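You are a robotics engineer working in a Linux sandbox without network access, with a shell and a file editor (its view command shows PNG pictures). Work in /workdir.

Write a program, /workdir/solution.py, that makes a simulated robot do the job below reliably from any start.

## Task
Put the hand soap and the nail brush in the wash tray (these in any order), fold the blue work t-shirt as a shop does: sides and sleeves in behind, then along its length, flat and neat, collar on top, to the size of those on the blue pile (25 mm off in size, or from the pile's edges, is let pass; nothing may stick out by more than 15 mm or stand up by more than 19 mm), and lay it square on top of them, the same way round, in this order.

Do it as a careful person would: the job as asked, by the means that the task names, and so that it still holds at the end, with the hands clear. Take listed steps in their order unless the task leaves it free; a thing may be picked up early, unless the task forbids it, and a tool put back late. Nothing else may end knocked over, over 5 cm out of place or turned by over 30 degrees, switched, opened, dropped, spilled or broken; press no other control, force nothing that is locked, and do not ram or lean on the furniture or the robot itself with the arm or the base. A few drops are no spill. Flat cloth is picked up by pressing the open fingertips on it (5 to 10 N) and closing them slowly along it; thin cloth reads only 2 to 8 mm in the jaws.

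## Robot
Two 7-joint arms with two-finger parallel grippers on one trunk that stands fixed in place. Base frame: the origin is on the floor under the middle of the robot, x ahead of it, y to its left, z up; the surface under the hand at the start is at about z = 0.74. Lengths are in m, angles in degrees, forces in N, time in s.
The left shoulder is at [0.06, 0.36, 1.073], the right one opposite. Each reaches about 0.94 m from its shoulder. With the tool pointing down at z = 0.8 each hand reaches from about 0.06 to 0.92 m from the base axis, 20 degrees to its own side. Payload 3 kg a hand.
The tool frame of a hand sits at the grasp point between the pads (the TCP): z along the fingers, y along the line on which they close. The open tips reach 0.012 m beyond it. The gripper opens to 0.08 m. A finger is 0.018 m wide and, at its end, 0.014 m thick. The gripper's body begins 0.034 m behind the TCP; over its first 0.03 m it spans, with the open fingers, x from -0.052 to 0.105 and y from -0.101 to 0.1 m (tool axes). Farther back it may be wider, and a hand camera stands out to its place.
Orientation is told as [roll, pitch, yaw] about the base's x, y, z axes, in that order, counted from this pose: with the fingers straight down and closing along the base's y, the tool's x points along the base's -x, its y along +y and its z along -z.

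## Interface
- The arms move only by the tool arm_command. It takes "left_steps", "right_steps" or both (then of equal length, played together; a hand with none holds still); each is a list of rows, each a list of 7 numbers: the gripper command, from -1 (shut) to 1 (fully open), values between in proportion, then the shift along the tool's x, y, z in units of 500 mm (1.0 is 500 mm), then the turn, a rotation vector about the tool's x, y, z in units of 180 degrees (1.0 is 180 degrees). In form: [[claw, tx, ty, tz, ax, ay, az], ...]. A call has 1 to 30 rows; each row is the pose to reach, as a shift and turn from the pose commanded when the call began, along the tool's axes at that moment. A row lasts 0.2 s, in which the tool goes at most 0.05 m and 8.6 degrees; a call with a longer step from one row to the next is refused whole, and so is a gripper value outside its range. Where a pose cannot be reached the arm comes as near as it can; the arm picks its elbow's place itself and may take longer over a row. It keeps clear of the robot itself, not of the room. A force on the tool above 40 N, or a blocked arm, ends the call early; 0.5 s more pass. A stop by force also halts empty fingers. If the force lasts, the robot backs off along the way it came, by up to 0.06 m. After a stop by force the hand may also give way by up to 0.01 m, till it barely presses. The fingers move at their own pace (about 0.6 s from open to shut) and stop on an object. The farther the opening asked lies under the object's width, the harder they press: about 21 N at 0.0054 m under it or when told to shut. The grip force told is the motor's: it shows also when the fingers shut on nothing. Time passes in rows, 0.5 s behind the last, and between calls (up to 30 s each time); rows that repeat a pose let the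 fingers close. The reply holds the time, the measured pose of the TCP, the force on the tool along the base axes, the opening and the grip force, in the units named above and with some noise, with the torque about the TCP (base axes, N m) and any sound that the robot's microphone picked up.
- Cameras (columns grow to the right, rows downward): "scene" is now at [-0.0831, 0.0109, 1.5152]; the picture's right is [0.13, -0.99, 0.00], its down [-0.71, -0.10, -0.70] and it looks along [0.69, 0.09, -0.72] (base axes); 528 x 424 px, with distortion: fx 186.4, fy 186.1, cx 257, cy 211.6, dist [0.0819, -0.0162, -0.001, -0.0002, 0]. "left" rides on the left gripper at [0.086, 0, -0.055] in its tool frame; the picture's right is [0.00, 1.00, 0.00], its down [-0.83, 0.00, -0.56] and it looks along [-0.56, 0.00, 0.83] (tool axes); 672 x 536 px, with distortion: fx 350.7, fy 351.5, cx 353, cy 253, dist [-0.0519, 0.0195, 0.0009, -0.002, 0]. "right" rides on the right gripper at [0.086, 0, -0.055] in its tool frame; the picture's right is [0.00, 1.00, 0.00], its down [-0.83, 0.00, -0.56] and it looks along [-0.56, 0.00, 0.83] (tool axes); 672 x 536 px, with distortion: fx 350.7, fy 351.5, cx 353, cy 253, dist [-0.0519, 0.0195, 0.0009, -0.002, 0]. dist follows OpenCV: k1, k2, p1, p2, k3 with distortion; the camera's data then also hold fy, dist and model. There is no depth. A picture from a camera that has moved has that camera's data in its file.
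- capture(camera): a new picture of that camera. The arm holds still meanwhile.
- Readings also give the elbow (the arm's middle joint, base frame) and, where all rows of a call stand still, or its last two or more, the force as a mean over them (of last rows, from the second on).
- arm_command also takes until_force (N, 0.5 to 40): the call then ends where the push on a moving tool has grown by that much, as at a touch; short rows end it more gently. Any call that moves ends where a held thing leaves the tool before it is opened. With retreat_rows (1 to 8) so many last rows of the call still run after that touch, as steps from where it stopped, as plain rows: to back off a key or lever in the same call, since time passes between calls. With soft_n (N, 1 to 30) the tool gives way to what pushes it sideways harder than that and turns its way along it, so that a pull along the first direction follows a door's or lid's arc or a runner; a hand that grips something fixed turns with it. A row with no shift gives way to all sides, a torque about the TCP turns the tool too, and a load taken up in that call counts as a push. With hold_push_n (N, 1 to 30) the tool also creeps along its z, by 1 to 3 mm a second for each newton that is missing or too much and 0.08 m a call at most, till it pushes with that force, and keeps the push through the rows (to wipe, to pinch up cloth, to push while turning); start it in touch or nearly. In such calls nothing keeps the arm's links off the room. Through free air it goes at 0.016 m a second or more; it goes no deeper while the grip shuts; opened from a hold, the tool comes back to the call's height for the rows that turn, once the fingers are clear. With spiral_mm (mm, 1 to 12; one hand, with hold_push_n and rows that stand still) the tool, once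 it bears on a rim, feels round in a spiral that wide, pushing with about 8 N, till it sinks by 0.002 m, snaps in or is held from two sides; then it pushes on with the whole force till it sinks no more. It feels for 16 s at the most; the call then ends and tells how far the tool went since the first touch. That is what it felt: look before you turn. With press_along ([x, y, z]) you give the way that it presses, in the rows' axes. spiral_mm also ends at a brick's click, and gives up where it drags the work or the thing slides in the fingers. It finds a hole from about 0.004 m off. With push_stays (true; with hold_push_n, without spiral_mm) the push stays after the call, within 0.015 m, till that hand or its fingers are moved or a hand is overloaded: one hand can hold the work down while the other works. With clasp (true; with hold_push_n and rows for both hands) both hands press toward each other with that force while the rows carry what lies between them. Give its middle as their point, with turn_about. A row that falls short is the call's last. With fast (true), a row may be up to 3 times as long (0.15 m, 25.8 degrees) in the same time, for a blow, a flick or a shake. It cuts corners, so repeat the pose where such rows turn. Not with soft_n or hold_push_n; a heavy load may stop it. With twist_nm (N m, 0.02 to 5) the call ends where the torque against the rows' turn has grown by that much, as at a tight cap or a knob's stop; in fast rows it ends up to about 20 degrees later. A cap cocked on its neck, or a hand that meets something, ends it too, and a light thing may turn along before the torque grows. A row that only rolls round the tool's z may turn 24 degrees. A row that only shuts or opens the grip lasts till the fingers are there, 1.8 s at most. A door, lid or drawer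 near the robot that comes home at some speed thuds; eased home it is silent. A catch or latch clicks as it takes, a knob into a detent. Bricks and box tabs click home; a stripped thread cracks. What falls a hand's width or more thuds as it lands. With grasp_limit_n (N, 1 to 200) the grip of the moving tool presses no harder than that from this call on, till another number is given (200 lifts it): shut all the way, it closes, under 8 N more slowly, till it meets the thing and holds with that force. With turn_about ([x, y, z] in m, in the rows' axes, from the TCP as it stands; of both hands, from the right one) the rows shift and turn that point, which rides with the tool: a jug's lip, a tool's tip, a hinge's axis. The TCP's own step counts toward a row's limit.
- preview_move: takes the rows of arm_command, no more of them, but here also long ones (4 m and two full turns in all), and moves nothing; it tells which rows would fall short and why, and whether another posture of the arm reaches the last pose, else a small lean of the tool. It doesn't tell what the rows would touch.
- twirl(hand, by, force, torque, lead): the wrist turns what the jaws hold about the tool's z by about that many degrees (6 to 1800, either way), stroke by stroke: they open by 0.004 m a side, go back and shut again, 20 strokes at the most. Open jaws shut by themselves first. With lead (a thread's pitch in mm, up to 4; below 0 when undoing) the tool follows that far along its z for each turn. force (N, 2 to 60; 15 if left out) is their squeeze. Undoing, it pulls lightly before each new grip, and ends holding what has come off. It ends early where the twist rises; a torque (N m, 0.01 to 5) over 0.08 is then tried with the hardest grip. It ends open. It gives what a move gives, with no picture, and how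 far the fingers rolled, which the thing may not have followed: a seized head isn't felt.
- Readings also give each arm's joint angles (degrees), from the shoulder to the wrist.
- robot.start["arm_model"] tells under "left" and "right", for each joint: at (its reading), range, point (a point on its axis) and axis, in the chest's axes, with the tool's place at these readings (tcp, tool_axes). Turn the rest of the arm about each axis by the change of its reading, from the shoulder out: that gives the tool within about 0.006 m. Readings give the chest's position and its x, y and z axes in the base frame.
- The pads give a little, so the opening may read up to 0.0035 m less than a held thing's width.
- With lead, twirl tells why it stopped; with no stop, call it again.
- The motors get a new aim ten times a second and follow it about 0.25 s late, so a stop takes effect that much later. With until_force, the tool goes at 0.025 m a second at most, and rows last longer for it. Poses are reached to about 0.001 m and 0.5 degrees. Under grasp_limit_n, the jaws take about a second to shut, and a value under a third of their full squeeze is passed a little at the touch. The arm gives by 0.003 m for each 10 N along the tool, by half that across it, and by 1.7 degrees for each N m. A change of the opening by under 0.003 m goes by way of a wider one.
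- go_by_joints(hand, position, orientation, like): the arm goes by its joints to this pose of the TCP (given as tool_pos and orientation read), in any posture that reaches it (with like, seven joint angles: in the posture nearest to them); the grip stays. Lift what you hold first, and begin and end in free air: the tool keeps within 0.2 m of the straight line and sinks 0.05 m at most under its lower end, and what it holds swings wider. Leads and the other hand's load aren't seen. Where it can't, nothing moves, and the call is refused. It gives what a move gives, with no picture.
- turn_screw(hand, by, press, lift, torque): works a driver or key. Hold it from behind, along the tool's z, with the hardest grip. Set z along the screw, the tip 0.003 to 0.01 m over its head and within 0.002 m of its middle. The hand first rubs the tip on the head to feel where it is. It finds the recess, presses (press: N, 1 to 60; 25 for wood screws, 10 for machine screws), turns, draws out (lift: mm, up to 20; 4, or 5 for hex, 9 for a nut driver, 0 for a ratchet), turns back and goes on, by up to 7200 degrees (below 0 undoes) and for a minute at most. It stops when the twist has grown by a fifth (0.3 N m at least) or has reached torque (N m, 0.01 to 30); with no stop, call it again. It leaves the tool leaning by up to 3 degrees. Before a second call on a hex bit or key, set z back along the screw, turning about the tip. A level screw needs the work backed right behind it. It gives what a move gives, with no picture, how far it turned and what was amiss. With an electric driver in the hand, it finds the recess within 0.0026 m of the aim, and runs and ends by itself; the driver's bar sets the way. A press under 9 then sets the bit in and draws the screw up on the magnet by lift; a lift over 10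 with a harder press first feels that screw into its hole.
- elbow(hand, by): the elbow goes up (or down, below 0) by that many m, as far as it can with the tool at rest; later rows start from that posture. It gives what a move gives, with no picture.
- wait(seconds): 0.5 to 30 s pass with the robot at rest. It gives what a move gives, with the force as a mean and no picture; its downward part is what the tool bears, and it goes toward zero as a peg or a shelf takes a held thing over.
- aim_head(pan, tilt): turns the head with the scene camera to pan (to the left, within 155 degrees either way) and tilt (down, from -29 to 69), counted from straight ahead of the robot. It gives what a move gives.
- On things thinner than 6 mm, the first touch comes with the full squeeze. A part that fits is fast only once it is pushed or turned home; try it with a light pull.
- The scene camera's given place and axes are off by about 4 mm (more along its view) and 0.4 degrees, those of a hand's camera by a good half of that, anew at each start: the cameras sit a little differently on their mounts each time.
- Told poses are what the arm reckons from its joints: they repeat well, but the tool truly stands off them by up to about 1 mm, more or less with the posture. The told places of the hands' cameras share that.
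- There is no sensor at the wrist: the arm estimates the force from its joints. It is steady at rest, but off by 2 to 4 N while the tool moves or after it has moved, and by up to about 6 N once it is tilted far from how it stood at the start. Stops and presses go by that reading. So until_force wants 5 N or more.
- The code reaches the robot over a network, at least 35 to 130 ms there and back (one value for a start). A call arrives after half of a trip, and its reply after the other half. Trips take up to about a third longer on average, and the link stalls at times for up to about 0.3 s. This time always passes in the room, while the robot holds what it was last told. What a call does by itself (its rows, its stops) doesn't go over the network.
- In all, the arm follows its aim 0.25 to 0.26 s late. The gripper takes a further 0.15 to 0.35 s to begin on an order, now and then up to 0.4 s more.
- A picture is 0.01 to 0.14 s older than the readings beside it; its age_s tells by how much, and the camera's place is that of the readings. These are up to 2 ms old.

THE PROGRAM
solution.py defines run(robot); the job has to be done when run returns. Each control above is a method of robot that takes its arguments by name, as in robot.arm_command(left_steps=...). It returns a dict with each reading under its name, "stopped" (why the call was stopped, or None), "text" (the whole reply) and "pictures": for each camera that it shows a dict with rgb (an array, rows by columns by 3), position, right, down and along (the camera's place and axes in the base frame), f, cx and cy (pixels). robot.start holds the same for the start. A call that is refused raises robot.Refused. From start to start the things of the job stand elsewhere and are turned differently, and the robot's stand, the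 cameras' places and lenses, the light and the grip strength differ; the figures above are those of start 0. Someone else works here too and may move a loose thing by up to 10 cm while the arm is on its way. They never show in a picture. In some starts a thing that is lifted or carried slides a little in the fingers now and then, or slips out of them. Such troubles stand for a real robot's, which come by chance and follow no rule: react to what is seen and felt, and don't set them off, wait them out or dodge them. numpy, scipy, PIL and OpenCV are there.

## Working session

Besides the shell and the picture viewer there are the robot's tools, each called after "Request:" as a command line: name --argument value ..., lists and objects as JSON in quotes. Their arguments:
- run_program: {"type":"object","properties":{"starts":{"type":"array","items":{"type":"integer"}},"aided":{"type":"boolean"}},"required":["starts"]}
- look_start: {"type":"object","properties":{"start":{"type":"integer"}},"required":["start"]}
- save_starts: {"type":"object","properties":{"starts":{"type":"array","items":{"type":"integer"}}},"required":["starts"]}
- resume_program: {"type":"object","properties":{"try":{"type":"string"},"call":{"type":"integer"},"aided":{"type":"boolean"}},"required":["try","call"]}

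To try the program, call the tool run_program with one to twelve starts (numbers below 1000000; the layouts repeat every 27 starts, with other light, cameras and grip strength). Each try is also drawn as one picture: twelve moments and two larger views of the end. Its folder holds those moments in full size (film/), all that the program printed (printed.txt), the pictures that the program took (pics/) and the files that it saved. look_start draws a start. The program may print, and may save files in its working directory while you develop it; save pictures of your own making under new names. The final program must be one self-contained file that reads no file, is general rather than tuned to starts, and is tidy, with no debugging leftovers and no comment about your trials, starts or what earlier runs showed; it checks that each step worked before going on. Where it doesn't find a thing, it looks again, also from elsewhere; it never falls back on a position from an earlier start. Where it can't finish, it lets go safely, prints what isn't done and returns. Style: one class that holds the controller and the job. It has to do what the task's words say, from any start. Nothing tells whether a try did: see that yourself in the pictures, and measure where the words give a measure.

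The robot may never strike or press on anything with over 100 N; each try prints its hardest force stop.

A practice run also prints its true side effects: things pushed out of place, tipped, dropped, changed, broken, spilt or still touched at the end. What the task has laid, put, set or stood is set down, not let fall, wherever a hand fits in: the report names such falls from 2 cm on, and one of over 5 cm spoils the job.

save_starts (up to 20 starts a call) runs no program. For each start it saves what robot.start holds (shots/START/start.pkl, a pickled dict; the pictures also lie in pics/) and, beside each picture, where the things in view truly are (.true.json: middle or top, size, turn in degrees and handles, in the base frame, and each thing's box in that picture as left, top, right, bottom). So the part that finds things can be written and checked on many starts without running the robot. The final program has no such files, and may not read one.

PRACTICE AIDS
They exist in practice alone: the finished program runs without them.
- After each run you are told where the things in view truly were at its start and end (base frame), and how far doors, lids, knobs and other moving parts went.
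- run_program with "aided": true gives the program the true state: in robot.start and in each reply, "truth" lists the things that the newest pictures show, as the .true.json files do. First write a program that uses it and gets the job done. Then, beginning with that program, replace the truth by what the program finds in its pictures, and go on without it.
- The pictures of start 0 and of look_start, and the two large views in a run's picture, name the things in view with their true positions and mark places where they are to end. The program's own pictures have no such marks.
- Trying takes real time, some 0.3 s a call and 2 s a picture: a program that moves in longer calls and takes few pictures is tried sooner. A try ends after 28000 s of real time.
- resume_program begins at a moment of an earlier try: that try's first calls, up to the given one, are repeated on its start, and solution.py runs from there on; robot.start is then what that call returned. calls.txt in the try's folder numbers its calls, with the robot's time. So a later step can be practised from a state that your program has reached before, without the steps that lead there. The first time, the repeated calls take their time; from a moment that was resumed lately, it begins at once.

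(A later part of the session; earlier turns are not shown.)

Request:
run_program --starts '[104,105,106,107,108,111,114,117,120,123,126,127]' --aided true

```text
start 104: the program ran to its end; ended at 392 s after 190 calls; force stops 2, the hardest at 40 N; side effects: none; picture: runs/039_start104/film.png
truly, at the start (base frame, m): hand soap middle [0.6, -0.197, 0.752], turned -108.0 degrees; wash tray top [0.695, 0.33, 0.744], turned -90.0 degrees; nail brush middle [0.571, -0.304, 0.753], turned -96.0 degrees; blue work t-shirt middle [0.768, -0.025, 0.764], its own corners (two of the hem, then the upper outer ends) [[0.737, 0.151, 0.75], [0.764, 0.064, 0.741], [0.823, 0.102, 0.741], [0.798, 0.022, 0.784]], the middle of its top edge [0.762, 0.011, 0.776], 22% lying open; wash tray middle [0.695, 0.33, 0.751], turned -90.0 degrees
truly, at the end (base frame, m): hand soap middle [0.722, 0.319, 0.756], turned -90.0 degrees; wash tray top [0.694, 0.325, 0.744], turned -90.0 degrees; nail brush middle [0.657, 0.323, 0.757], turned -90.0 degrees; blue work t-shirt middle [0.794, -0.558, 0.791], its own corners (two of the hem, then the upper outer ends) [[0.973, -0.519, 0.784], [0.937, -0.664, 0.785], [0.87, -0.594, 0.785], [0.856, -0.609, 0.8]], the middle of its top edge [0.969, -0.574, 0.781], 28% lying open
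variant 0.258 0.063 tuck 0.001 strip [0.68  0.262]
misfit -1 8 5 3 15 4 3
OFF its edges are within 8 mm of the pile's, it sticks out by 15 mm and stands up by 36 mm
pats 14 [49] (4, 49) (4, 40) (11, 35) (4, 35)
after 41 [35]

start 105: the program ran to its end; ended at 415 s after 201 calls; force stops 2, the hardest at 40 N; side effects: none; picture: runs/039_start105/film.png
truly, at the start (base frame, m): hand soap middle [0.631, -0.197, 0.752], turned -110.0 degrees; wash tray top [0.695, 0.33, 0.744], turned -90.0 degrees; nail brush middle [0.721, -0.306, 0.753], turned -86.0 degrees; blue work t-shirt middle [0.768, -0.025, 0.764], its own corners (two of the hem, then the upper outer ends) [[0.737, 0.15, 0.75], [0.764, 0.064, 0.741], [0.823, 0.102, 0.741], [0.798, 0.021, 0.784]], the middle of its top edge [0.762, 0.011, 0.776], 22% lying open; wash tray middle [0.695, 0.33, 0.751], turned -90.0 degrees
truly, at the end (base frame, m): hand soap middle [0.724, 0.331, 0.756], turned -89.0 degrees; wash tray top [0.695, 0.329, 0.744], turned -90.0 degrees; nail brush middle [0.663, 0.34, 0.757], turned -90.0 degrees; blue work t-shirt middle [0.81, -0.537, 0.793], its own corners (two of the hem, then the upper outer ends) [[0.948, -0.482, 0.79], [0.958, -0.559, 0.788], [0.893, -0.524, 0.784], [0.894, -0.567, 0.806]], the middle of its top edge [0.984, -0.497, 0.781], 28% lying open
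variant 0.258 0.067 tuck -0.009 strip [0.679 0.262]
misfit 7 -1 8 -2 11 3 4
OFF its edges are within 8 mm of the pile's, it sticks out by 11 mm and stands up by 43 mm
pats 8 [38] (10, 37) (8, 34) (12, 34) (11, 33)
after 38 [33]

start 106: the program ran to its end; ended at 336 s after 164 calls; force stops 0; side effects: none; picture: runs/039_start106/film.png
truly, at the start (base frame, m): hand soap middle [0.582, 0.018, 0.752], turned -83.0 degrees; wash tray top [0.695, 0.43, 0.744], turned -90.0 degrees; nail brush middle [0.615, -0.149, 0.753], turned -72.0 degrees; blue work t-shirt middle [0.768, 0.075, 0.764], its own corners (two of the hem, then the upper outer ends) [[0.737, 0.25, 0.75], [0.764, 0.164, 0.741], [0.823, 0.202, 0.741], [0.798, 0.121, 0.784]], the middle of its top edge [0.762, 0.111, 0.776], 22% lying open; wash tray middle [0.695, 0.43, 0.751], turned -90.0 degrees
truly, at the end (base frame, m): hand soap middle [0.725, 0.427, 0.756], turned -90.0 degrees; wash tray top [0.696, 0.431, 0.744], turned -90.0 degrees; nail brush middle [0.659, 0.43, 0.757], turned -90.0 degrees; blue work t-shirt middle [0.824, -0.428, 0.792], its own corners (two of the hem, then the upper outer ends) [[0.961, -0.338, 0.786], [0.996, -0.451, 0.786], [0.888, -0.42, 0.79], [0.906, -0.444, 0.805]], the middle of its top edge [0.993, -0.395, 0.781], 28% lying open
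variant 0.258 0.063 tuck 0.043 tuck 0.017 tuck 0.017 strip [0.69  0.268]
misfit 6 3 5 1 12 3 2
OFF its edges are within 6 mm of the pile's, it sticks out by 12 mm and stands up by 39 mm
pats 14 [42] (4, 39) (4, 39) (4, 39) (4, 36)
after 44 [36]

start 107: the program ran to its end; ended at 353 s after 178 calls; force stops 0; side effects: none; picture: runs/039_start107/film.png
truly, at the start (base frame, m): hand soap middle [0.63, -0.143, 0.752], turned -93.0 degrees; wash tray top [0.695, 0.33, 0.744], turned -90.0 degrees; nail brush middle [0.674, -0.285, 0.753], turned -93.0 degrees; blue work t-shirt middle [0.768, -0.025, 0.764], its own corners (two of the hem, then the upper outer ends) [[0.737, 0.151, 0.75], [0.764, 0.064, 0.741], [0.823, 0.102, 0.741], [0.798, 0.022, 0.784]], the middle of its top edge [0.762, 0.011, 0.776], 22% lying open; wash tray middle [0.695, 0.33, 0.751], turned -90.0 degrees; folded blue t-shirt middle [0.794, -0.542, 0.769], turned -71.0 degrees
truly, at the end (base frame, m): hand soap middle [0.721, 0.331, 0.756], turned -90.0 degrees; wash tray top [0.695, 0.332, 0.744], turned -90.0 degrees; nail brush middle [0.659, 0.332, 0.757], turned -90.0 degrees; blue work t-shirt middle [0.779, -0.537, 0.792], its own corners (two of the hem, then the upper outer ends) [[0.916, -0.413, 0.782], [0.943, -0.55, 0.784], [0.858, -0.523, 0.784], [0.859, -0.566, 0.8]], the middle of its top edge [0.942, -0.471, 0.781], 28% lying open
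variant 0.258 0.067 tuck 0.026 tuck -0.004 strip [0.687 0.268]
misfit 16 -3 6 9 5 4 2
OFF its edges are within 16 mm of the pile's, it sticks out by 5 mm and stands up by 41 mm
pats 14 [40] (13, 40) (4, 40) (11, 35) (10, 35)
after 44 [35]

start 108: the program ran to its end; ended at 154 s after 82 calls; force stops 0; side effects: shop tee on the floor; picture: runs/039_start108/film.png
truly, at the start (base frame, m): hand soap middle [0.604, -0.108, 0.752], turned -89.0 degrees; wash tray top [0.695, 0.33, 0.744], turned -90.0 degrees; nail brush middle [0.621, -0.207, 0.753], turned -115.0 degrees; blue work t-shirt middle [0.768, -0.025, 0.764], its own corners (two of the hem, then the upper outer ends) [[0.737, 0.15, 0.75], [0.764, 0.064, 0.741], [0.823, 0.102, 0.741], [0.798, 0.021, 0.784]], the middle of its top edge [0.762, 0.011, 0.776], 22% lying open; wash tray middle [0.695, 0.33, 0.751], turned -90.0 degrees
truly, at the end (base frame, m): hand soap middle [0.718, 0.327, 0.756], turned -90.0 degrees; wash tray top [0.692, 0.331, 0.744], turned -90.0 degrees; nail brush middle [0.651, 0.332, 0.757], turned -90.0 degrees; blue work t-shirt middle [0.44, 0.148, 0.011], its own corners (two of the hem, then the upper outer ends) [[0.442, 0.502, 0.002], [0.553, 0.404, 0.002], [0.543, -0.045, 0.001], [0.188, 0.207, 0.009]], the middle of its top edge [0.44, -0.065, 0.01], 48% lying open
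variant 0.252 0.067 Not done: the shirt does not lie neatly folded on the pile (the shirt is not to be seen).

start 111: the program ran to its end; ended at 386 s after 187 calls; force stops 0; side effects: none; picture: runs/039_start111/film.png
truly, at the start (base frame, m): hand soap middle [0.617, -0.145, 0.752], turned -98.0 degrees; wash tray top [0.695, 0.33, 0.744], turned -90.0 degrees; nail brush middle [0.69, -0.271, 0.753], turned -102.0 degrees; blue work t-shirt middle [0.768, -0.025, 0.764], its own corners (two of the hem, then the upper outer ends) [[0.737, 0.15, 0.75], [0.764, 0.064, 0.741], [0.823, 0.102, 0.741], [0.798, 0.021, 0.784]], the middle of its top edge [0.762, 0.011, 0.776], 22% lying open; folded blue t-shirt middle [0.822, -0.539, 0.769], turned -102.0 degrees; folded blue t-shirt middle [0.824, -0.545, 0.749], turned -104.0 degrees; wash tray middle [0.695, 0.33, 0.751], turned -90.0 degrees
truly, at the end (base frame, m): hand soap middle [0.721, 0.322, 0.756], turned -90.0 degrees; wash tray top [0.695, 0.329, 0.744], turned -90.0 degrees; nail brush middle [0.655, 0.328, 0.757], turned -90.0 degrees; blue work t-shirt middle [0.802, -0.526, 0.791], its own corners (two of the hem, then the upper outer ends) [[0.975, -0.481, 0.789], [0.942, -0.589, 0.79], [0.899, -0.527, 0.785], [0.862, -0.587, 0.793]], the middle of its top edge [0.968, -0.557, 0.781], 27% lying open
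variant 0.258 0.063 tuck 0.045 tuck 0.03 tuck 0.031 strip [0.687 0.255]
misfit 8 1 9 -1 5 14 2
The shirt lies on the pile: its edges are within 9 mm of the pile's, it sticks out by 14 mm and stands up by 15 mm.
pats 8 [39] (13, 35) (4, 35) (10, 35) (10, 34)
after 15 [34]

start 114: the program ran to its end; ended at 381 s after 182 calls; force stops 0; side effects: none; picture: runs/039_start114/film.png
truly, at the start (base frame, m): hand soap middle [0.608, -0.086, 0.752], turned -81.0 degrees; wash tray top [0.695, 0.33, 0.744], turned -90.0 degrees; nail brush middle [0.61, -0.217, 0.753], turned -84.0 degrees; blue work t-shirt middle [0.768, -0.025, 0.764], its own corners (two of the hem, then the upper outer ends) [[0.737, 0.15, 0.75], [0.764, 0.064, 0.741], [0.823, 0.102, 0.741], [0.798, 0.021, 0.784]], the middle of its top edge [0.762, 0.011, 0.776], 22% lying open; wash tray middle [0.695, 0.33, 0.751], turned -90.0 degrees
truly, at the end (base frame, m): hand soap middle [0.723, 0.323, 0.756], turned -90.0 degrees; wash tray top [0.698, 0.331, 0.744], turned -90.0 degrees; nail brush middle [0.66, 0.331, 0.757], turned -90.0 degrees; blue work t-shirt middle [0.823, -0.451, 0.792], its own corners (two of the hem, then the upper outer ends) [[0.971, -0.414, 0.792], [0.979, -0.54, 0.79], [0.887, -0.467, 0.785], [0.913, -0.501, 0.797]], the middle of its top edge [0.996, -0.473, 0.781], 28% lying open
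variant 0.258 0.067 tuck 0.023 tuck 0.019 tuck -0.001 strip [0.685 0.261]
misfit 12 0 12 -2 8 4 4
OFF its edges are within 12 mm of the pile's, it sticks out by 8 mm and stands up by 40 mm
pats 14 [38] (4, 37) (4, 37) (4, 35) (4, 35)
after 42 [35]

start 117: the program ran to its end; ended at 357 s after 175 calls; force stops 0; side effects: none; picture: runs/039_start117/film.png
truly, at the start (base frame, m): hand soap middle [0.613, -0.108, 0.752], turned -87.0 degrees; wash tray top [0.695, 0.33, 0.744], turned -90.0 degrees; nail brush middle [0.612, -0.259, 0.753], turned -103.0 degrees; blue work t-shirt middle [0.768, -0.025, 0.764], its own corners (two of the hem, then the upper outer ends) [[0.737, 0.15, 0.75], [0.764, 0.064, 0.741], [0.823, 0.102, 0.741], [0.798, 0.021, 0.784]], the middle of its top edge [0.762, 0.011, 0.776], 22% lying open; wash tray middle [0.695, 0.33, 0.751], turned -90.0 degrees
truly, at the end (base frame, m): hand soap middle [0.72, 0.326, 0.756], turned -90.0 degrees; wash tray top [0.697, 0.333, 0.744], turned -90.0 degrees; nail brush middle [0.659, 0.336, 0.757], turned -90.0 degrees; blue work t-shirt middle [0.807, -0.529, 0.791], its own corners (two of the hem, then the upper outer ends) [[0.961, -0.428, 0.789], [0.962, -0.54, 0.788], [0.907, -0.544, 0.788], [0.873, -0.574, 0.799]], the middle of its top edge [0.968, -0.488, 0.781], 28% lying open
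variant 0.258 0.063 tuck 0.026 tuck 0.016 tuck 0.017 strip [0.694 0.263]
misfit 17 -2 7 -3 3 8 4
OFF its edges are within 17 mm of the pile's, it sticks out by 8 mm and stands up by 37 mm
pats 8 [45] (10, 34) (4, 33) (10, 33) (9, 33)
after 22 [33]

start 120: the program ran to its end; ended at 403 s after 197 calls; force stops 1, the hardest at 40 N; side effects: none; picture: runs/039_start120/film.png
truly, at the start (base frame, m): hand soap middle [0.681, -0.228, 0.752], turned -87.0 degrees; wash tray top [0.695, 0.33, 0.744], turned -90.0 degrees; nail brush middle [0.59, -0.306, 0.753], turned -72.0 degrees; blue work t-shirt middle [0.768, -0.025, 0.764], its own corners (two of the hem, then the upper outer ends) [[0.737, 0.15, 0.75], [0.764, 0.064, 0.741], [0.823, 0.102, 0.741], [0.798, 0.021, 0.784]], the middle of its top edge [0.762, 0.011, 0.776], 22% lying open; wash tray middle [0.695, 0.33, 0.751], turned -90.0 degrees
truly, at the end (base frame, m): hand soap middle [0.721, 0.33, 0.756], turned -89.0 degrees; wash tray top [0.695, 0.331, 0.744], turned -90.0 degrees; nail brush middle [0.657, 0.332, 0.757], turned -90.0 degrees; blue work t-shirt middle [0.841, -0.527, 0.791], its own corners (two of the hem, then the upper outer ends) [[1.011, -0.485, 0.786], [0.984, -0.607, 0.786], [0.925, -0.544, 0.784], [0.906, -0.594, 0.796]], the middle of its top edge [1.013, -0.547, 0.781], 27% lying open
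variant 0.258 0.063 tuck -0.002 strip [0.682 0.25 ]
misfit 0 -2 2 4 13 6 2
OFF its edges are within 4 mm of the pile's, it sticks out by 13 mm and stands up by 44 mm
pats 8 [43] (12, 43) (8, 41) (11, 41) (10, 34)
after 47 [34]

start 123: the program ran to its end; ended at 386 s after 188 calls; force stops 1, the hardest at 40 N; side effects: none; picture: runs/039_start123/film.png
truly, at the start (base frame, m): hand soap middle [0.609, -0.152, 0.752], turned -86.0 degrees; wash tray top [0.695, 0.33, 0.744], turned -90.0 degrees; nail brush middle [0.629, -0.276, 0.753], turned -60.0 degrees; blue work t-shirt middle [0.768, -0.025, 0.764], its own corners (two of the hem, then the upper outer ends) [[0.737, 0.15, 0.75], [0.764, 0.064, 0.741], [0.823, 0.102, 0.741], [0.798, 0.021, 0.784]], the middle of its top edge [0.762, 0.011, 0.776], 22% lying open; wash tray middle [0.695, 0.33, 0.751], turned -90.0 degrees; folded blue t-shirt middle [0.794, -0.537, 0.769], turned -103.0 degrees; folded blue t-shirt middle [0.795, -0.542, 0.749], turned -106.0 degrees
truly, at the end (base frame, m): hand soap middle [0.722, 0.328, 0.756], turned -90.0 degrees; wash tray top [0.694, 0.329, 0.744], turned -90.0 degrees; nail brush middle [0.659, 0.329, 0.757], turned -90.0 degrees; blue work t-shirt middle [0.774, -0.522, 0.791], its own corners (two of the hem, then the upper outer ends) [[0.936, -0.496, 0.791], [0.904, -0.602, 0.789], [0.868, -0.529, 0.784], [0.835, -0.594, 0.799]], the middle of its top edge [0.949, -0.547, 0.781], 27% lying open
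variant 0.252 0.067 tuck 0.049 tuck 0.016 tuck 0.007 strip [0.684 0.258]
misfit 13 -1 13 0 10 3 3
OFF its edges are within 13 mm of the pile's, it sticks out by 10 mm and stands up by 41 mm
pats 8 [39] (13, 39) (6, 33) (10, 33) (10, 33)
after 41 [33]

start 126: the program ran to its end; ended at 392 s after 188 calls; force stops 1, the hardest at 40 N; side effects: none; picture: runs/039_start126/film.png
truly, at the start (base frame, m): hand soap middle [0.626, -0.149, 0.752], turned -121.0 degrees; wash tray top [0.695, 0.33, 0.744], turned -90.0 degrees; nail brush middle [0.606, -0.277, 0.753], turned -99.0 degrees; blue work t-shirt middle [0.768, -0.025, 0.764], its own corners (two of the hem, then the upper outer ends) [[0.737, 0.15, 0.75], [0.764, 0.064, 0.741], [0.823, 0.102, 0.741], [0.798, 0.021, 0.784]], the middle of its top edge [0.762, 0.011, 0.776], 22% lying open; wash tray middle [0.695, 0.33, 0.751], turned -90.0 degrees
truly, at the end (base frame, m): hand soap middle [0.723, 0.326, 0.756], turned -90.0 degrees; wash tray top [0.698, 0.33, 0.744], turned -90.0 degrees; nail brush middle [0.662, 0.329, 0.757], turned -90.0 degrees; blue work t-shirt middle [0.815, -0.53, 0.792], its own corners (two of the hem, then the upper outer ends) [[0.971, -0.489, 0.784], [0.925, -0.599, 0.788], [0.894, -0.541, 0.784], [0.904, -0.57, 0.809]], the middle of its top edge [0.985, -0.558, 0.781], 27% lying open
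variant 0.258 0.067 tuck 0.031 tuck 0.022 tuck 0.013 strip [0.686 0.264]
misfit 3 1 11 -3 20 5 2
OFF its edges are within 11 mm of the pile's, it sticks out by 20 mm and stands up by 38 mm
pats 8 [43] (4, 43) (4, 43) (11, 43) (10, 41)
after 44 [41]

start 127: the program ran to its end; ended at 430 s after 208 calls; force stops 0; side effects: none; picture: runs/039_start127/film.png
truly, at the start (base frame, m): hand soap middle [0.69, -0.267, 0.752], turned -82.0 degrees; wash tray top [0.695, 0.33, 0.744], turned -90.0 degrees; nail brush middle [0.608, -0.252, 0.753], turned -92.0 degrees; blue work t-shirt middle [0.768, -0.025, 0.764], its own corners (two of the hem, then the upper outer ends) [[0.737, 0.15, 0.75], [0.764, 0.064, 0.741], [0.823, 0.102, 0.741], [0.798, 0.021, 0.784]], the middle of its top edge [0.762, 0.011, 0.776], 22% lying open; wash tray middle [0.695, 0.33, 0.751], turned -90.0 degrees
truly, at the end (base frame, m): hand soap middle [0.713, 0.329, 0.756], turned -90.0 degrees; wash tray top [0.687, 0.33, 0.744], turned -90.0 degrees; nail brush middle [0.644, 0.319, 0.757], turned -90.0 degrees; blue work t-shirt middle [0.768, -0.52, 0.791], its own corners (two of the hem, then the upper outer ends) [[0.92, -0.494, 0.786], [0.92, -0.573, 0.788], [0.863, -0.544, 0.793], [0.845, -0.564, 0.802]], the middle of its top edge [0.934, -0.509, 0.781], 28% lying open
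variant 0.258 0.063 tuck 0.036 tuck -0.0 strip [0.686 0.254]
misfit 20 -1 7 -5 14 9 4
OFF its edges are within 20 mm of the pile's, it sticks out by 14 mm and stands up by 28 mm
pats 14 [44] (4, 44) (4, 43) (11, 43) (11, 34)
after 23 [34]
```

```bash
cd /workdir; grep -h "STOP stopped.*limit" runs/039_start*/log.txt | cut -c1-70; awk '/take_from_heap|take_sleeve/{f=1} f' runs/039_start108/log.txt | grep -v "true pile\|TEXT\| q \[" | sed "s/'own_corners'://; s/'top_z.*//" | cut -c1-150 | head -60
```

```text
#159 t=324.2 r=1938 return_pile>shove  STOP stopped in row 11 (right h
#166 t=339.1 r=1996 return_pile>shove  STOP stopped in row 10 (right h
#110 t=216.2 r=1201 fold_sides>let_go  STOP stopped in row 2 (right ha
#177 t=356.4 r=2050 return_pile>shove  STOP stopped in row 4 (right ha
#166 t=326.9 r=1892 return_pile>shove  STOP stopped in row 4 (right ha
#157 t=310.8 r=1729 return_pile>shove  STOP stopped in row 5 (right ha
#157 t=316.3 r=1934 return_pile>shove  STOP stopped in row 5 (right ha
#46 t=88.6 r=145 spread_shirt>take_from_heap  
      l [0.681 0.344 0.939] [-0. -0.  0.] op 0.08 F [-1.1, 0.5, 0.9] 
      r [ 0.717 -0.122  0.94 ] [137.   0.  -0.] op 0.08 F [-1.5, 0.0, -0.2] 
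#47 t=90.7 r=168 take_from_heap>take_sleeve  
      r [ 0.788 -0.015  0.794] [137.   3.   2.] op 0.0499 F [0.6, -0.7, -0.2] 
#48 t=92.5 r=220 take_sleeve>grip  
      r [ 0.788 -0.015  0.794] [137.   3.   2.] op 0.0029 F [-0.1, -0.6, -0.7] 
#49 t=93.7 r=251 take_from_heap>take_sleeve  
      r [ 0.789 -0.045  0.834] [137.   4.   2.] op 0.0029 F [-0.1, 0.7, 0.5] 
#50 t=96.0 r=315 spread_shirt>take_from_heap  
      r [ 0.771 -0.16   0.89 ] [180.  -0.  -0.] op 0.0027 F [0.6, 0.9, -1.7] 
      l [0.73  0.173 0.88 ] [-0. -0.  0.] op 0.08 F [-0.8, 2.6, 0.5] 
#51 t=96.8 r=329 take_from_heap>take_hem_corner  
      l [0.73  0.173 0.88 ] [-0. -0.  0.] op 0.08 F [-0.8, 2.7, 0.0] 
#52 pic left { [[0.737, 0.15, 0.75], [0.764, 0.064, 0.741], [0.823, 0.102, 0.741], [0.764, -0.134, 0.877]], 'neck': [0.765, 0.008, 0.78], 
#53 t=98.7 r=359 take_hem_corner>pinch  
      l [0.74  0.131 0.771] [-0. -0.  0.] op 0.056 F [-0.4, 0.8, 1.4] 
#54 t=99.8 r=376 take_hem_corner>pinch  
      l [0.74  0.13  0.761] [-0. -0. -1.] op 0.0558 F [-1.4, 1.5, 10.6]  OFF [-0.001 -0.001  0.005 -0.2   -0.002 -0.6  ]
#55 t=101.4 r=401 pinch>grip  
      l [0.741 0.129 0.761] [ 0. -0. -0.] op 0.0038 F [-1.2, 0.5, 8.6]  OFF [-0.    -0.002  0.005  0.2   -0.099 -0.3  ]
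#56 t=105.4 r=462 lead>sweep  
      l [0.549 0.358 1.3  ] [ 0. -0. -0.] op 0.0038 F [-0.2, -3.4, -2.1] 
      r [ 0.549 -0.159  1.36 ] [180.  -0.   0.] op 0.0029 F [-0.1, 4.7, -3.3] 
#57 pic scene { [[0.564, 0.365, 1.295], [0.543, 0.392, 0.901], [0.625, -0.043, 0.741], [0.541, -0.133, 1.35]], 'neck': [0.618, -0.128, 0.99], 
#58 t=109.6 r=523 lead>sweep  
      l [0.349 0.204 1.187] [ 0. -0. -0.] op 0.0038 F [-2.0, -2.9, -3.2] 
      r [ 0.351 -0.274  0.973] [180.   0.   0.] op 0.003 F [0.8, 3.4, 0.9] 
#59 pic scene { [[0.363, 0.211, 1.182], [0.367, 0.168, 0.791], [0.314, 0.084, 0.436], [0.343, -0.25, 0.968]], 'neck': [0.391, -0.142, 0.639], 
#60 t=111.8 r=552 lead>sweep  
      l [0.363 0.204 0.985] [ 0. -0. -0.] op 0.0038 F [-0.5, -4.1, -0.1] 
      r [ 0.365 -0.319  0.995] [180.  -0.   0.] op 0.003 F [-0.5, 6.4, -3.5] 
#61 pic scene { [[0.378, 0.211, 0.981], [0.368, 0.264, 0.588], [0.392, -0.149, 0.344], [0.358, -0.293, 0.984]], 'neck': [0.405, -0.304, 0.624], 
#62 t=115.7 r=610 lead>sweep  
      l [0.774 0.392 0.765] [ 0. -0. -0.] op 0.0038 F [-0.9, -4.9, 0.5]  OFF [-0.003 -0.003 -0.     0.101 -0.299 -0.301]
      r [ 0.792 -0.128  0.769] [180.   0.   0.] op 0.003 F [-0.5, 1.8, 0.6] 
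#63 pic scene { [[0.789, 0.398, 0.761], [0.534, 0.419, 0.575], [0.514, -0.035, 0.383], [0.785, -0.103, 0.761]], 'neck': [0.526, -0.206, 0.709], 
#64 t=117.7 r=645 let_go>grip  
      l [0.774 0.392 0.765] [ 0. -0. -0.] op 0.0398 F [-1.1, 0.7, -0.2]  OFF [-0.003 -0.003 -0.001  0.001 -0.4   -0.4  ]
      r [ 0.792 -0.128  0.769] [180.   0.  -0.] op 0.04 F [1.0, -1.6, -2.5] 
#65 t=119.5 r=675 lay_open>let_go  
      l [0.776 0.434 0.854] [ 0. -0.  0.] op 0.0398 F [-1.3, 0.3, -1.1] 
      r [ 0.792 -0.171  0.856] [180.   0.  -0.] op 0.04 F [0.9, 0.1, -3.0] 
#66 t=125.4 r=715 find_shirt>raise_hands  
      l [0.55 0.15 1.25] [ 0. -0.  0.] op 0.0798 F [-0.7, 2.3, -2.0] 
      r [ 0.551 -0.5    1.25 ] [-0.  0.  0.] op 0.08 F [0.2, -0.8, -0.6] 
#67 pic left { [[0.442, 0.502, 0.002], [0.553, 0.404, 0.002], [0.543, -0.045, 0.001], [0.188, 0.207, 0.009]], 'neck': [0.44, -0.065, 0.01], 
#68 t=127.1 r=719 find_shirt>raise_hands  
      l [0.549 0.25  1.25 ] [ 0. -0.  0.] op 0.0798 F [-0.4, -0.3, 0.2] 
      r [ 0.551 -0.4    1.25 ] [0. 0. 0.] op 0.08 F [-1.8, -0.5, -0.4] 
#69 pic left { [[0.442, 0.502, 0.002], [0.553, 0.404, 0.002], [0.543, -0.045, 0.001], [0.188, 0.207, 0.009]], 'neck': [0.44, -0.065, 0.01], 
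#70 t=129.4 r=723 find_shirt>raise_hands  
      l [0.549 0.05  1.25 ] [-0. -0.  0.] op 0.0798 F [-0.1, 2.0, -0.7] 
      r [ 0.551 -0.602  1.25 ] [0. 0. 0.] op 0.08 F [-0.8, 0.0, -1.5] 
#71 pic left { [[0.442, 0.502, 0.002], [0.553, 0.404, 0.002], [0.543, -0.045, 0.001], [0.188, 0.207, 0.009]], 'neck': [0.44, -0.065, 0.01], 
Traceback (most recent call last):
  File "solution.py", line 1032, in wrapped
    step()
    ~~~~^^
  File "solution.py", line 929, in fold_and_stack
```

```bash
cd /workdir; wc -l src/*.py; cat src/a_head.py
```

```text
  399 src/a_head.py
  193 src/b_tray.py
  157 src/c_spread.py
  192 src/d_fold.py
    4 src/z_run.py
  945 total
"""Put the soap and the nail brush in the wash tray, fold the work t-shirt and lay it on the pile.

A hand's pose is the vector [x, y, z, yaw, lean toward +x, lean toward +y] (m, degrees).
A thing on the table is the vector [x, y, heading of its long side, length, width].
"""
from itertools import permutations

import cv2
import numpy as np
from scipy import ndimage
from scipy.spatial.transform import Rotation

HANDS = ("left", "right")
SHOULDER = {"left": np.array([0.06, 0.36, 1.073]), "right": np.array([0.06, -0.36, 1.073])}
FINGERS_DOWN = np.diag([-1.0, 1.0, -1.0])
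PLAIN_POSTURE = [0, 0, 0, 115, 0, 60, 0]
WIDE = 0.08                     # the gripper's full opening
TIP = 0.012                     # the fingertips reach this far beyond the TCP
FINGER = 0.018                  # a finger's width
ONE_PLY, TWO_PLY, FOUR_PLY = 0.0012, 0.003, 0.0052      # the least that the jaws read on so many layers of cloth
TABLE = 0.74
CLOTH = TABLE + 0.004           # top of a shirt that lies flat
PRESSED = TABLE + 0.0022        # fingertips aimed at this height press on it with 5 to 7 N

# The top view: a grid on a level plane, rows along x and columns along y.
CELL = 0.002
GRID = np.stack(np.meshgrid(np.arange(0.3, 1.3, CELL), np.arange(-0.95, 0.95, CELL), indexing="ij"), -1)

# Colour, rough length and width, and the heights between which the outline is seen.
THINGS = {
    "hand soap": ("green", 0.075, 0.046, 0.744, 0.762),
    "nail brush": ("wood", 0.084, 0.032, 0.758, 0.765),
    "wash tray": ("yellow", 0.16, 0.14, 0.755, 0.762),
    "pile": ("blue", 0.35, 0.278, 0.762, 0.775),
    "pile with the shirt": ("blue", 0.36, 0.29, 0.762, 0.8),
}
PILE_TOP, PILE_WIDTH = 0.779, 0.268
PILE_AHEAD, PILE_BEHIND = 0.177, 0.166          # from the middle of its outline to the collar's peaks and to the fold
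WORK_PLACE = (0.627, -0.341, 31.5)              # the pile is brought here, where the left hand gets over its collar
DRAG_PRESS, PILE_GIVE = 12, 1 / 2300          # the press that draws the pile along, and how far it sinks for each newton
TURN_RADIUS = 0.17              # of the pile's friction on the table

# The shirt's cut, and how it is folded.
HALF_HEM = 0.223
HALF_PRINT = 0.093              # from the middle line to the end of the name on the chest
SHOULDER_FROM_PRINT = 0.149     # up the shirt from the name to the shoulder, on the line of the side fold
SHOULDER_FROM_CORNER = (0.623, -0.122)          # that point from the hem's corner: up the side seam, and outward
TAUT, STRETCH = 1.8, 1 / 230    # the pull that keeps a held line straight, and how far it gives for each newton
FOLD_LINE = 0.618               # the length of a side fold when it is taut
FOLDED_WIDTH = 0.258
FOLDED_LENGTH = 0.358           # of cloth from the collar's peaks to the cross fold
CROSS_LEAN = {"left": 12, "right": 24}          # the wrists lean apart on the cross fold
# The hands' way onto the pile: how far ahead of its near edge, how high over it, and how far the left and the right one pitch.
LAY = ((0.345, 0.37, (62, 45)), (0.335, 0.33, (60, 45)), (0.18, 0.195, (45, 40)), (0.065, 0.075, (40, 37)), (0.013, 0.03, (38, 36)))
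LAY_LEFT = 0.006                # the hanging shirt trails to the right of the hands
# Drawing the shirt onto the table: the hands' distance from its front edge, at what slope, and how far they have yet to go left.
DRAW = ((0.26, 70, 0.171), (0.26, 45, 0.133), (0.27, 25, 0.095), (0.3, 10, 0.057), (0.345, 3, 0))
HEM_INSET, SHOULDER_INSET = 0.016, 0.024
HALF_SPAN = 0.067               # held this far from the middle line, a side that is folded under hangs in balance and stays shut
LET_PASS = (0.0255, 0.0155, 0.0195)             # off the pile's edges, sticking out, standing up
SLEEVE_ON_HEAP = (0.0, -0.043)
SLEEVE_HEIGHT = 0.054
SLEEVE_YAW = 37
HEM_ON_HEAP = (0.165, -0.015)


def vec(*values):
    return np.array(values, float)


def unit(heading):
    return vec(np.cos(np.radians(heading)), np.sin(np.radians(heading)))


def heading_of(direction):
    return np.degrees(np.arctan2(direction[1], direction[0]))


def nearest_turn(angle, to, period=360):
    return to + (angle - to + period / 2) % period - period / 2


def pose(xy, z, yaw=0, lean=(0, 0)):
    return vec(xy[0], xy[1], z, yaw, lean[0], lean[1])


def shifted(hand_pose, xy=(0, 0), z=0):
    return hand_pose + pose(xy, z)


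def tilt(lean):
    return Rotation.from_rotvec(np.radians([lean[1], -lean[0], 0]))


def axes_of(hand_pose):
    turn = tilt(hand_pose[4:]) * Rotation.from_euler("z", hand_pose[3], degrees=True)
    return turn.as_matrix() @ FINGERS_DOWN


def angles_of(turn, near_yaw):
    """The yaw and the two leans that make up a turn."""
    along = turn.apply([0, 0, -1])
    lean = unit(heading_of(along)) * np.degrees(np.arccos(np.clip(-along[2], -1, 1)))
    return vec(nearest_turn(heading_of((tilt(lean).inv() * turn).apply([1, 0, 0])), near_yaw), *lean)


def turn_between(axes, other):
    return Rotation.from_matrix(axes.T @ other).as_rotvec()


def spare_reach(hand, hand_pose):
    """How much farther the arm could stretch at this pose."""
    along = axes_of(hand_pose)[:, 2]
    arm = SHOULDER[hand] - (hand_pose[:3] - 0.207 * along)
    rise = arm @ along
    return 0.7194 - np.hypot(rise, np.sqrt(arm @ arm - rise * rise) - 0.088)


def reaching(hand, xy, z, yaw, level_tips=False, lean=(0, 0)):
    """The pose with the least added lean that reaches a point; with level_tips both fingertips stay at one height."""
    outward = heading_of(np.array(xy) - SHOULDER[hand][:2])
    way = unit(nearest_turn(yaw, outward, 180) if level_tips else outward)
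    options = [pose(xy, z, yaw, lean + way * more) for more in range(0, 110, 2)]
    return max(options, key=lambda option: min(spare_reach(hand, option), 0.01))


def tips_at(hand, xy, z, yaw, lean=0):
    """The pose that puts both fingertips at a height, leaning along the yaw by at least so much."""
    place = reaching(hand, xy, z + TIP, yaw, level_tips=True, lean=lean * unit(yaw))
    slant = np.radians(np.hypot(*place[4:]))
    return shifted(place, z=TIP * (np.cos(slant) - 1) + FINGER / 2 * np.sin(slant))


def project(picture, points):
    """The pixels at which a picture shows these points."""
    rays = points - picture["position"]
    depth = np.maximum(rays @ np.array(picture["along"]), 1e-3)
    x, y = rays @ np.array(picture["right"]) / depth, rays @ np.array(picture["down"]) / depth
    k1, k2, p1, p2, k3 = picture["dist"]
    r2 = np.minimum(x * x + y * y, 4)
    gain = 1 + r2 * (k1 + r2 * (k2 + r2 * k3))
    column = picture["f"] * (x * gain + 2 * p1 * x * y + p2 * (r2 + 2 * x * x)) + picture["cx"]
    row = picture["fy"] * (y * gain + 2 * p2 * x * y + p1 * (r2 + 2 * y * y)) + picture["cy"]
    return column.astype(np.float32), row.astype(np.float32)


def top_view(picture, layer, z):
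    """A layer of the picture, cast on the level plane at height z."""
    column, row = project(picture, np.dstack([GRID, np.full(GRID.shape[:2], z)]))
    return cv2.remap(layer.astype(np.float32), column, row, cv2.INTER_LINEAR)


def blurred(layer, pixels):
    return cv2.GaussianBlur(layer, (0, 0), pixels)


def disc(radius):
    side = 2 * int(round(radius / CELL)) + 1
    return cv2.getStructuringElement(cv2.MORPH_ELLIPSE, (side, side))


def grown(mask, radius):
    change = cv2.dilate if radius > 0 else cv2.erode
    return change(mask.astype(np.uint8), disc(abs(radius))) > 0


def patches(mask, least_area):
    """The connected parts of a top view's mask, the largest first."""
    labels, _ = ndimage.label(mask)
    areas = np.bincount(labels.ravel())[1:] * CELL ** 2
    return [labels == index + 1 for index in np.argsort(-areas) if areas[index] >= least_area]


def box_around(points):
    centre, size, angle = cv2.minAreaRect((points * 1000).astype(np.float32))
    heading = nearest_turn(angle if size[0] >= size[1] else angle + 90, 0, 180)
    return vec(centre[0] / 1000, centre[1] / 1000, heading, max(size) / 1000 + CELL / 2, min(size) / 1000 + CELL / 2)


def box_along_edges(points, heading):
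    """The box around points that is turned as their straight sides and near edge are."""
    local, slopes = in_frame(points, vec(0, 0, heading)), []
    for axis, side in ((1, 1), (1, -1), (0, -1)):
        stations, reach = profile(local, axis, side)
        inner = slice(len(stations) // 8, -len(stations) // 5)
        slopes.append(fit_line(stations[inner], reach[inner])[0] * (1 if axis else -1))
    frame = vec(0, 0, heading + np.degrees(np.mean(slopes)))
    low, high = np.percentile(in_frame(points, frame), (0.1, 99.9), axis=0)
    return vec(*from_frame(frame, *(low + high) / 2), frame[2], *(high - low + CELL))


def in_frame(points, frame):
    """Points as [along, to the left of] a frame [x, y, heading]."""
    return (points - frame[:2]) @ np.stack([unit(frame[2]), unit(frame[2] + 90)], 1)


def from_frame(frame, along, left):
    return frame[:2] + along * unit(frame[2]) + left * unit(frame[2] + 90)


def covered_by(box, margin=0.0):
    return (np.abs(in_frame(GRID, box)) <= box[3:5] / 2 + margin).all(-1)


def profile(points, axis, side):
    """The outline of points on one side (+1 or -1) of an axis: stations across it, and the reach at each."""
    across = np.round(points[:, 1 - axis] / (2 * CELL)).astype(int)
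    stations = np.unique(across)
    return stations * 2 * CELL, side * np.array(ndimage.maximum(side * points[:, axis], across - stations[0] + 1, stations - stations[0] + 1))


def fit_line(stations, values):
    """Slope and offset of the line that most of the values follow."""
    first, second = np.triu_indices(len(stations), max(1, len(stations) // 4))
    slope = np.median((values[second] - values[first]) / (stations[second] - stations[first]))
    return slope, np.median(values - slope * stations)


class Job:
    def __init__(self, robot):
        self.robot = robot
        self.state = robot.start
        self.aim = {hand: self.measured(hand, 0) for hand in HANDS}
        self.gap = {hand: WIDE for hand in HANDS}
        self.table_colour = {}
        self.pile_name = "pile"
        self.shirt_place = np.zeros(GRID.shape[:2], bool)

    # ---- moving ----

    def measured(self, hand, near_yaw):
        turn = Rotation.from_euler("xyz", self.state[hand + "_orientation"], degrees=True)
        return vec(*self.state[hand + "_tool_pos"], *angles_of(turn, near_yaw))

    def opening(self, hand):
        return self.state[hand + "_opening"]

    def play(self, rows, **options):
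        """Play a list of (pose, opening) for each hand. Tells whether it ran to its end."""
        count = len(next(iter(rows.values())))
        for first in range(0, count, 30):
            steps = {}
            for hand in rows:
                origin, axes = self.aim[hand][:3], axes_of(self.aim[hand])
                part = rows[hand][first:first + 30]
                steps[hand + "_steps"] = [
                    vec(2 * gap / WIDE - 1, *((goal[:3] - origin) @ axes / 0.5), *(turn_between(axes, axes_of(goal)) / np.pi)).tolist()
                    for goal, gap in part]
            self.state = self.robot.arm_command(**steps, **options)
            for hand in rows:
                goal, self.gap[hand] = rows[hand][first:first + 30][-1]
                actual = self.measured(hand, self.aim[hand][3] if self.state["stopped"] else goal[3])
                strayed = np.linalg.norm(actual[:3] - goal[:3]) > 0.015 or np.abs(actual[3:] - goal[3:]).max() > 4
                self.aim[hand] = actual if strayed or self.state["stopped"] or "out of reach" in self.state["text"] else goal
            if self.state["stopped"]:
                return False
        return True

    def move(self, paths, speed=0.23, rest=0, gaps=None, **options):
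        """Lead each hand through its poses, both in step, easing in and out."""
        count = max(map(len, paths.values()))
        keys = {hand: np.array([self.aim[hand], *path, *path[-1:] * (count - len(path))]) for hand, path in paths.items()}
        legs = np.full(count, 1e-3)
        for key in keys.values():
            change = np.diff(key, axis=0)
            turn = np.hypot(change[:, 3], np.linalg.norm(change[:, 4:], axis=1)) + np.abs(change[:, 3]) * key[1:, 4:].any(1) * 0.3
            legs = np.max([legs, np.linalg.norm(change[:, :3], axis=1) / speed, turn / 38], 0)
        times = np.append(0, np.cumsum(legs))
        ramp = min(0.6, times[-1])
        middles = 0.2 * (np.arange(np.ceil((times[-1] + ramp) / 0.2)) + 0.5)
        pace = np.minimum(1, np.minimum(middles, middles[::-1]) / ramp)
        moments = np.append(np.cumsum(pace) / pace.sum(), np.ones(rest)) * times[-1]
        return self.play({hand: [(vec(*(np.interp(moment, times, values) for values in key.T)), (gaps or self.gap).get(hand, self.gap[hand]))
                                 for moment in moments] for hand, key in keys.items()}, **options)

    def travel(self, paths, **options):
        """A move of empty hands on which nothing should be met. An arm that gets stuck is unwound and sent again."""
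        for _ in range(2):
            self.move(paths, **options)
            stuck = [hand for hand, path in paths.items() if np.linalg.norm(self.aim[hand][:3] - path[-1][:3]) > 0.03]
            if not stuck:
                return
            if min(self.gap.values()) == 0:
                break
            for hand in stuck:
                self.move({hand: [shifted(self.aim[hand], z=max(TABLE + 0.25 - self.aim[hand][2], 0.01))]})
                self.unwind(hand, pose((0.55, 1.2 * SHOULDER[hand][1]), 1.1))
            paths = {hand: [pose(path[0], max(path[0][2], TABLE + 0.2), path[0][3], path[0][4:]), *path] if hand in stuck else path[-1:]
                     for hand, path in paths.items()}
        raise RuntimeError(f"a hand does not get where it should ({self.state['stopped'] or 'out of reach'})")

    def unwind(self, hand, goal):
        """Take an arm by its joints to a pose in free air, in its plain posture."""
        turn = Rotation.from_matrix(axes_of(goal) @ FINGERS_DOWN).as_euler("xyz", degrees=True)
        self.state = self.robot.go_by_joints(hand=hand, position=goal[:3].tolist(), orientation=turn.tolist(), like=PLAIN_POSTURE)
        self.aim[hand] = self.measured(hand, goal[3])

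    def straighten(self, hands):
        """Unwind the arms whose upper arm has twisted round; the hands stay where they are."""
        for hand in hands:
            if abs(self.state[hand + "_joint angles"][2]) > 35:
                self.unwind(hand, self.aim[hand])

    def raise_hands(self, places):
        """Take the hands, open, high over these places, from where their cameras overlook the table."""
        self.travel({hand: [shifted(self.aim[hand], z=0.08 * (self.aim[hand][2] < TABLE + 0.1)), pose(xy, 1.25)] for hand, xy in places.items()},
                    gaps=dict.fromkeys(places, WIDE))
        self.straighten(places)

    def grip(self, gaps, rows=3, **options):
        return self.play({hand: [(self.aim[hand], gap)] * rows for hand, gap in gaps.items()}, **options)

    def pinch(self, spots, gap=WIDE, least=ONE_PLY, tries=3):
        """Press the open fingertips on flat cloth and shut them along it. Tells whether each hand has caught enough."""
        for _ in range(tries):
            self.travel({hand: [shifted(spot, z=0.05), shifted(spot, z=0.016)] for hand, spot in spots.items()}, gaps=dict.fromkeys(spots, gap))
            self.move({hand: [spot] for hand, spot in spots.items()}, speed=0.06)
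            self.grip(dict.fromkeys(spots, 0), rows=1)
            spots = {hand: shifted(spot, z=-0.0008) for hand, spot in spots.items() if self.opening(hand) < least}
            if not spots:
                return True
            self.grip(dict.fromkeys(spots, gap), rows=1)
        return False

    # ---- seeing ----

    def look(self, hand):
        """A picture from a hand's camera, with a mask for each colour of the job."""
        picture = dict(self.robot.capture(camera=hand)["pictures"][hand])
        return self.sort_colours(hand, picture)

    def sort_colours(self, hand, picture):
        colour = np.log(blurred(picture["rgb"].astype(np.float32), 1) + 4)
        clear = np.zeros(colour.shape[:2], bool)
        clear[2:342, 2:-2] = True          # the fingers fill the rows below
        if hand not in self.table_colour:
            samples = colour[clear]
            self.table_colour[hand] = np.median(samples[samples[:, 0] > np.percentile(samples[:, 0], 70)], 0)
        red, green, blue = np.moveaxis(colour - self.table_colour[hand], -1, 0)
        lit = clear & (green > -2)
        picture["masks"] = {
            "clear": clear,
            "blue": clear & (blue - red > 0.36) & (blue - green > 0.15),
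            "green": lit & (green - red > 0.2) & (green - blue > 0.05),
            "wood": lit & (green - red < -0.1) & (blue - red < -0.24) & (green - blue < 0.48),
            "yellow": lit & (green - blue > 0.55),
            "table": clear & (green > -0.45) & (np.abs(blue - red) < 0.15),
        }
        return picture

    @staticmethod
    def seen(picture, colour, *heights):
        """Where a colour lies in the top view; with several heights, the ground plan of a thing that spans them."""
        return np.all([top_view(picture, picture["masks"][colour], z) > 0.5 for z in heights], 0)

    def spot(self, picture, name):
        """Where a picture shows the whole of a thing, or None."""
        colour, length, width, low, high = THINGS[name]
        mask = ndimage.binary_fill_holes(grown(grown(self.seen(picture, colour, low, high), 0.002), -0.002))
        mask = grown(grown(mask & ~self.shirt_place, -width / 8), width / 8)
        hidden = grown(~self.seen(picture, "clear", low, high), 0.002)
        for patch in patches(mask, 0.55 * length * width):
            box = box_around(GRID[patch])
            filled = patch.sum() * CELL ** 2 / (box[3] * box[4])
            if filled > 0.8 and np.abs(box[3:] / (length, width) - 1).max() < 0.25 and (patch & hidden).sum() * CELL < width / 8:
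                return box_along_edges(GRID[patch], box[2]) if colour == "blue" else box
        return None

    def survey(self, views):
        """Raise the hands over these places across the table and take a picture with each."""
        self.raise_hands({hand: (0.55, y) for hand, y in views.items()})
        return [self.look(hand) for hand in views]

    def find(self, name, pictures=()):
        """Find a thing in the pictures at hand, else look for it from other places."""
        for views in (None, {"left": 0.25, "right": -0.4}, {"left": 0.55, "right": -0.1}, {"left": 0.0, "right": -0.6}):
            for picture in self.survey(views) if views else pictures:
                box = self.spot(picture, name)
                if box is not None:
                    return box
        raise RuntimeError(f"the {name} is not to be seen")

    def shirt_in(self, picture, *heights):
        """The shirt's outline in the top view: the largest blue patch on the table beside the pile."""
        mask = ndimage.binary_fill_holes(self.seen(picture, "blue", *heights))
        mask &= ~covered_by(self.pile, 0.02) & (GRID[..., 1] < self.table_end)
        found = patches(grown(grown(mask, -0.004), 0.004), 0.02)
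        return found[0] if found else None

    def take_stock(self):
        pictures = self.survey({"left": 0.25, "right": -0.4})
        table = patches(grown(grown(self.seen(pictures[0], "table", TABLE), -0.01), 0.01), 0.05)
        if not table:
            raise RuntimeError("the table is not to be seen")
        self.table_front = np.percentile(profile(GRID[table[0]], 0, -1)[1], 30) - 0.002
        self.table_end = np.percentile(profile(GRID[table[0]], 1, 1)[1], 70)
        self.tray = self.tray_home = self.find("wash tray", pictures)
        self.pile = self.pile_home = self.find("pile", pictures[::-1])
        return pictures
```

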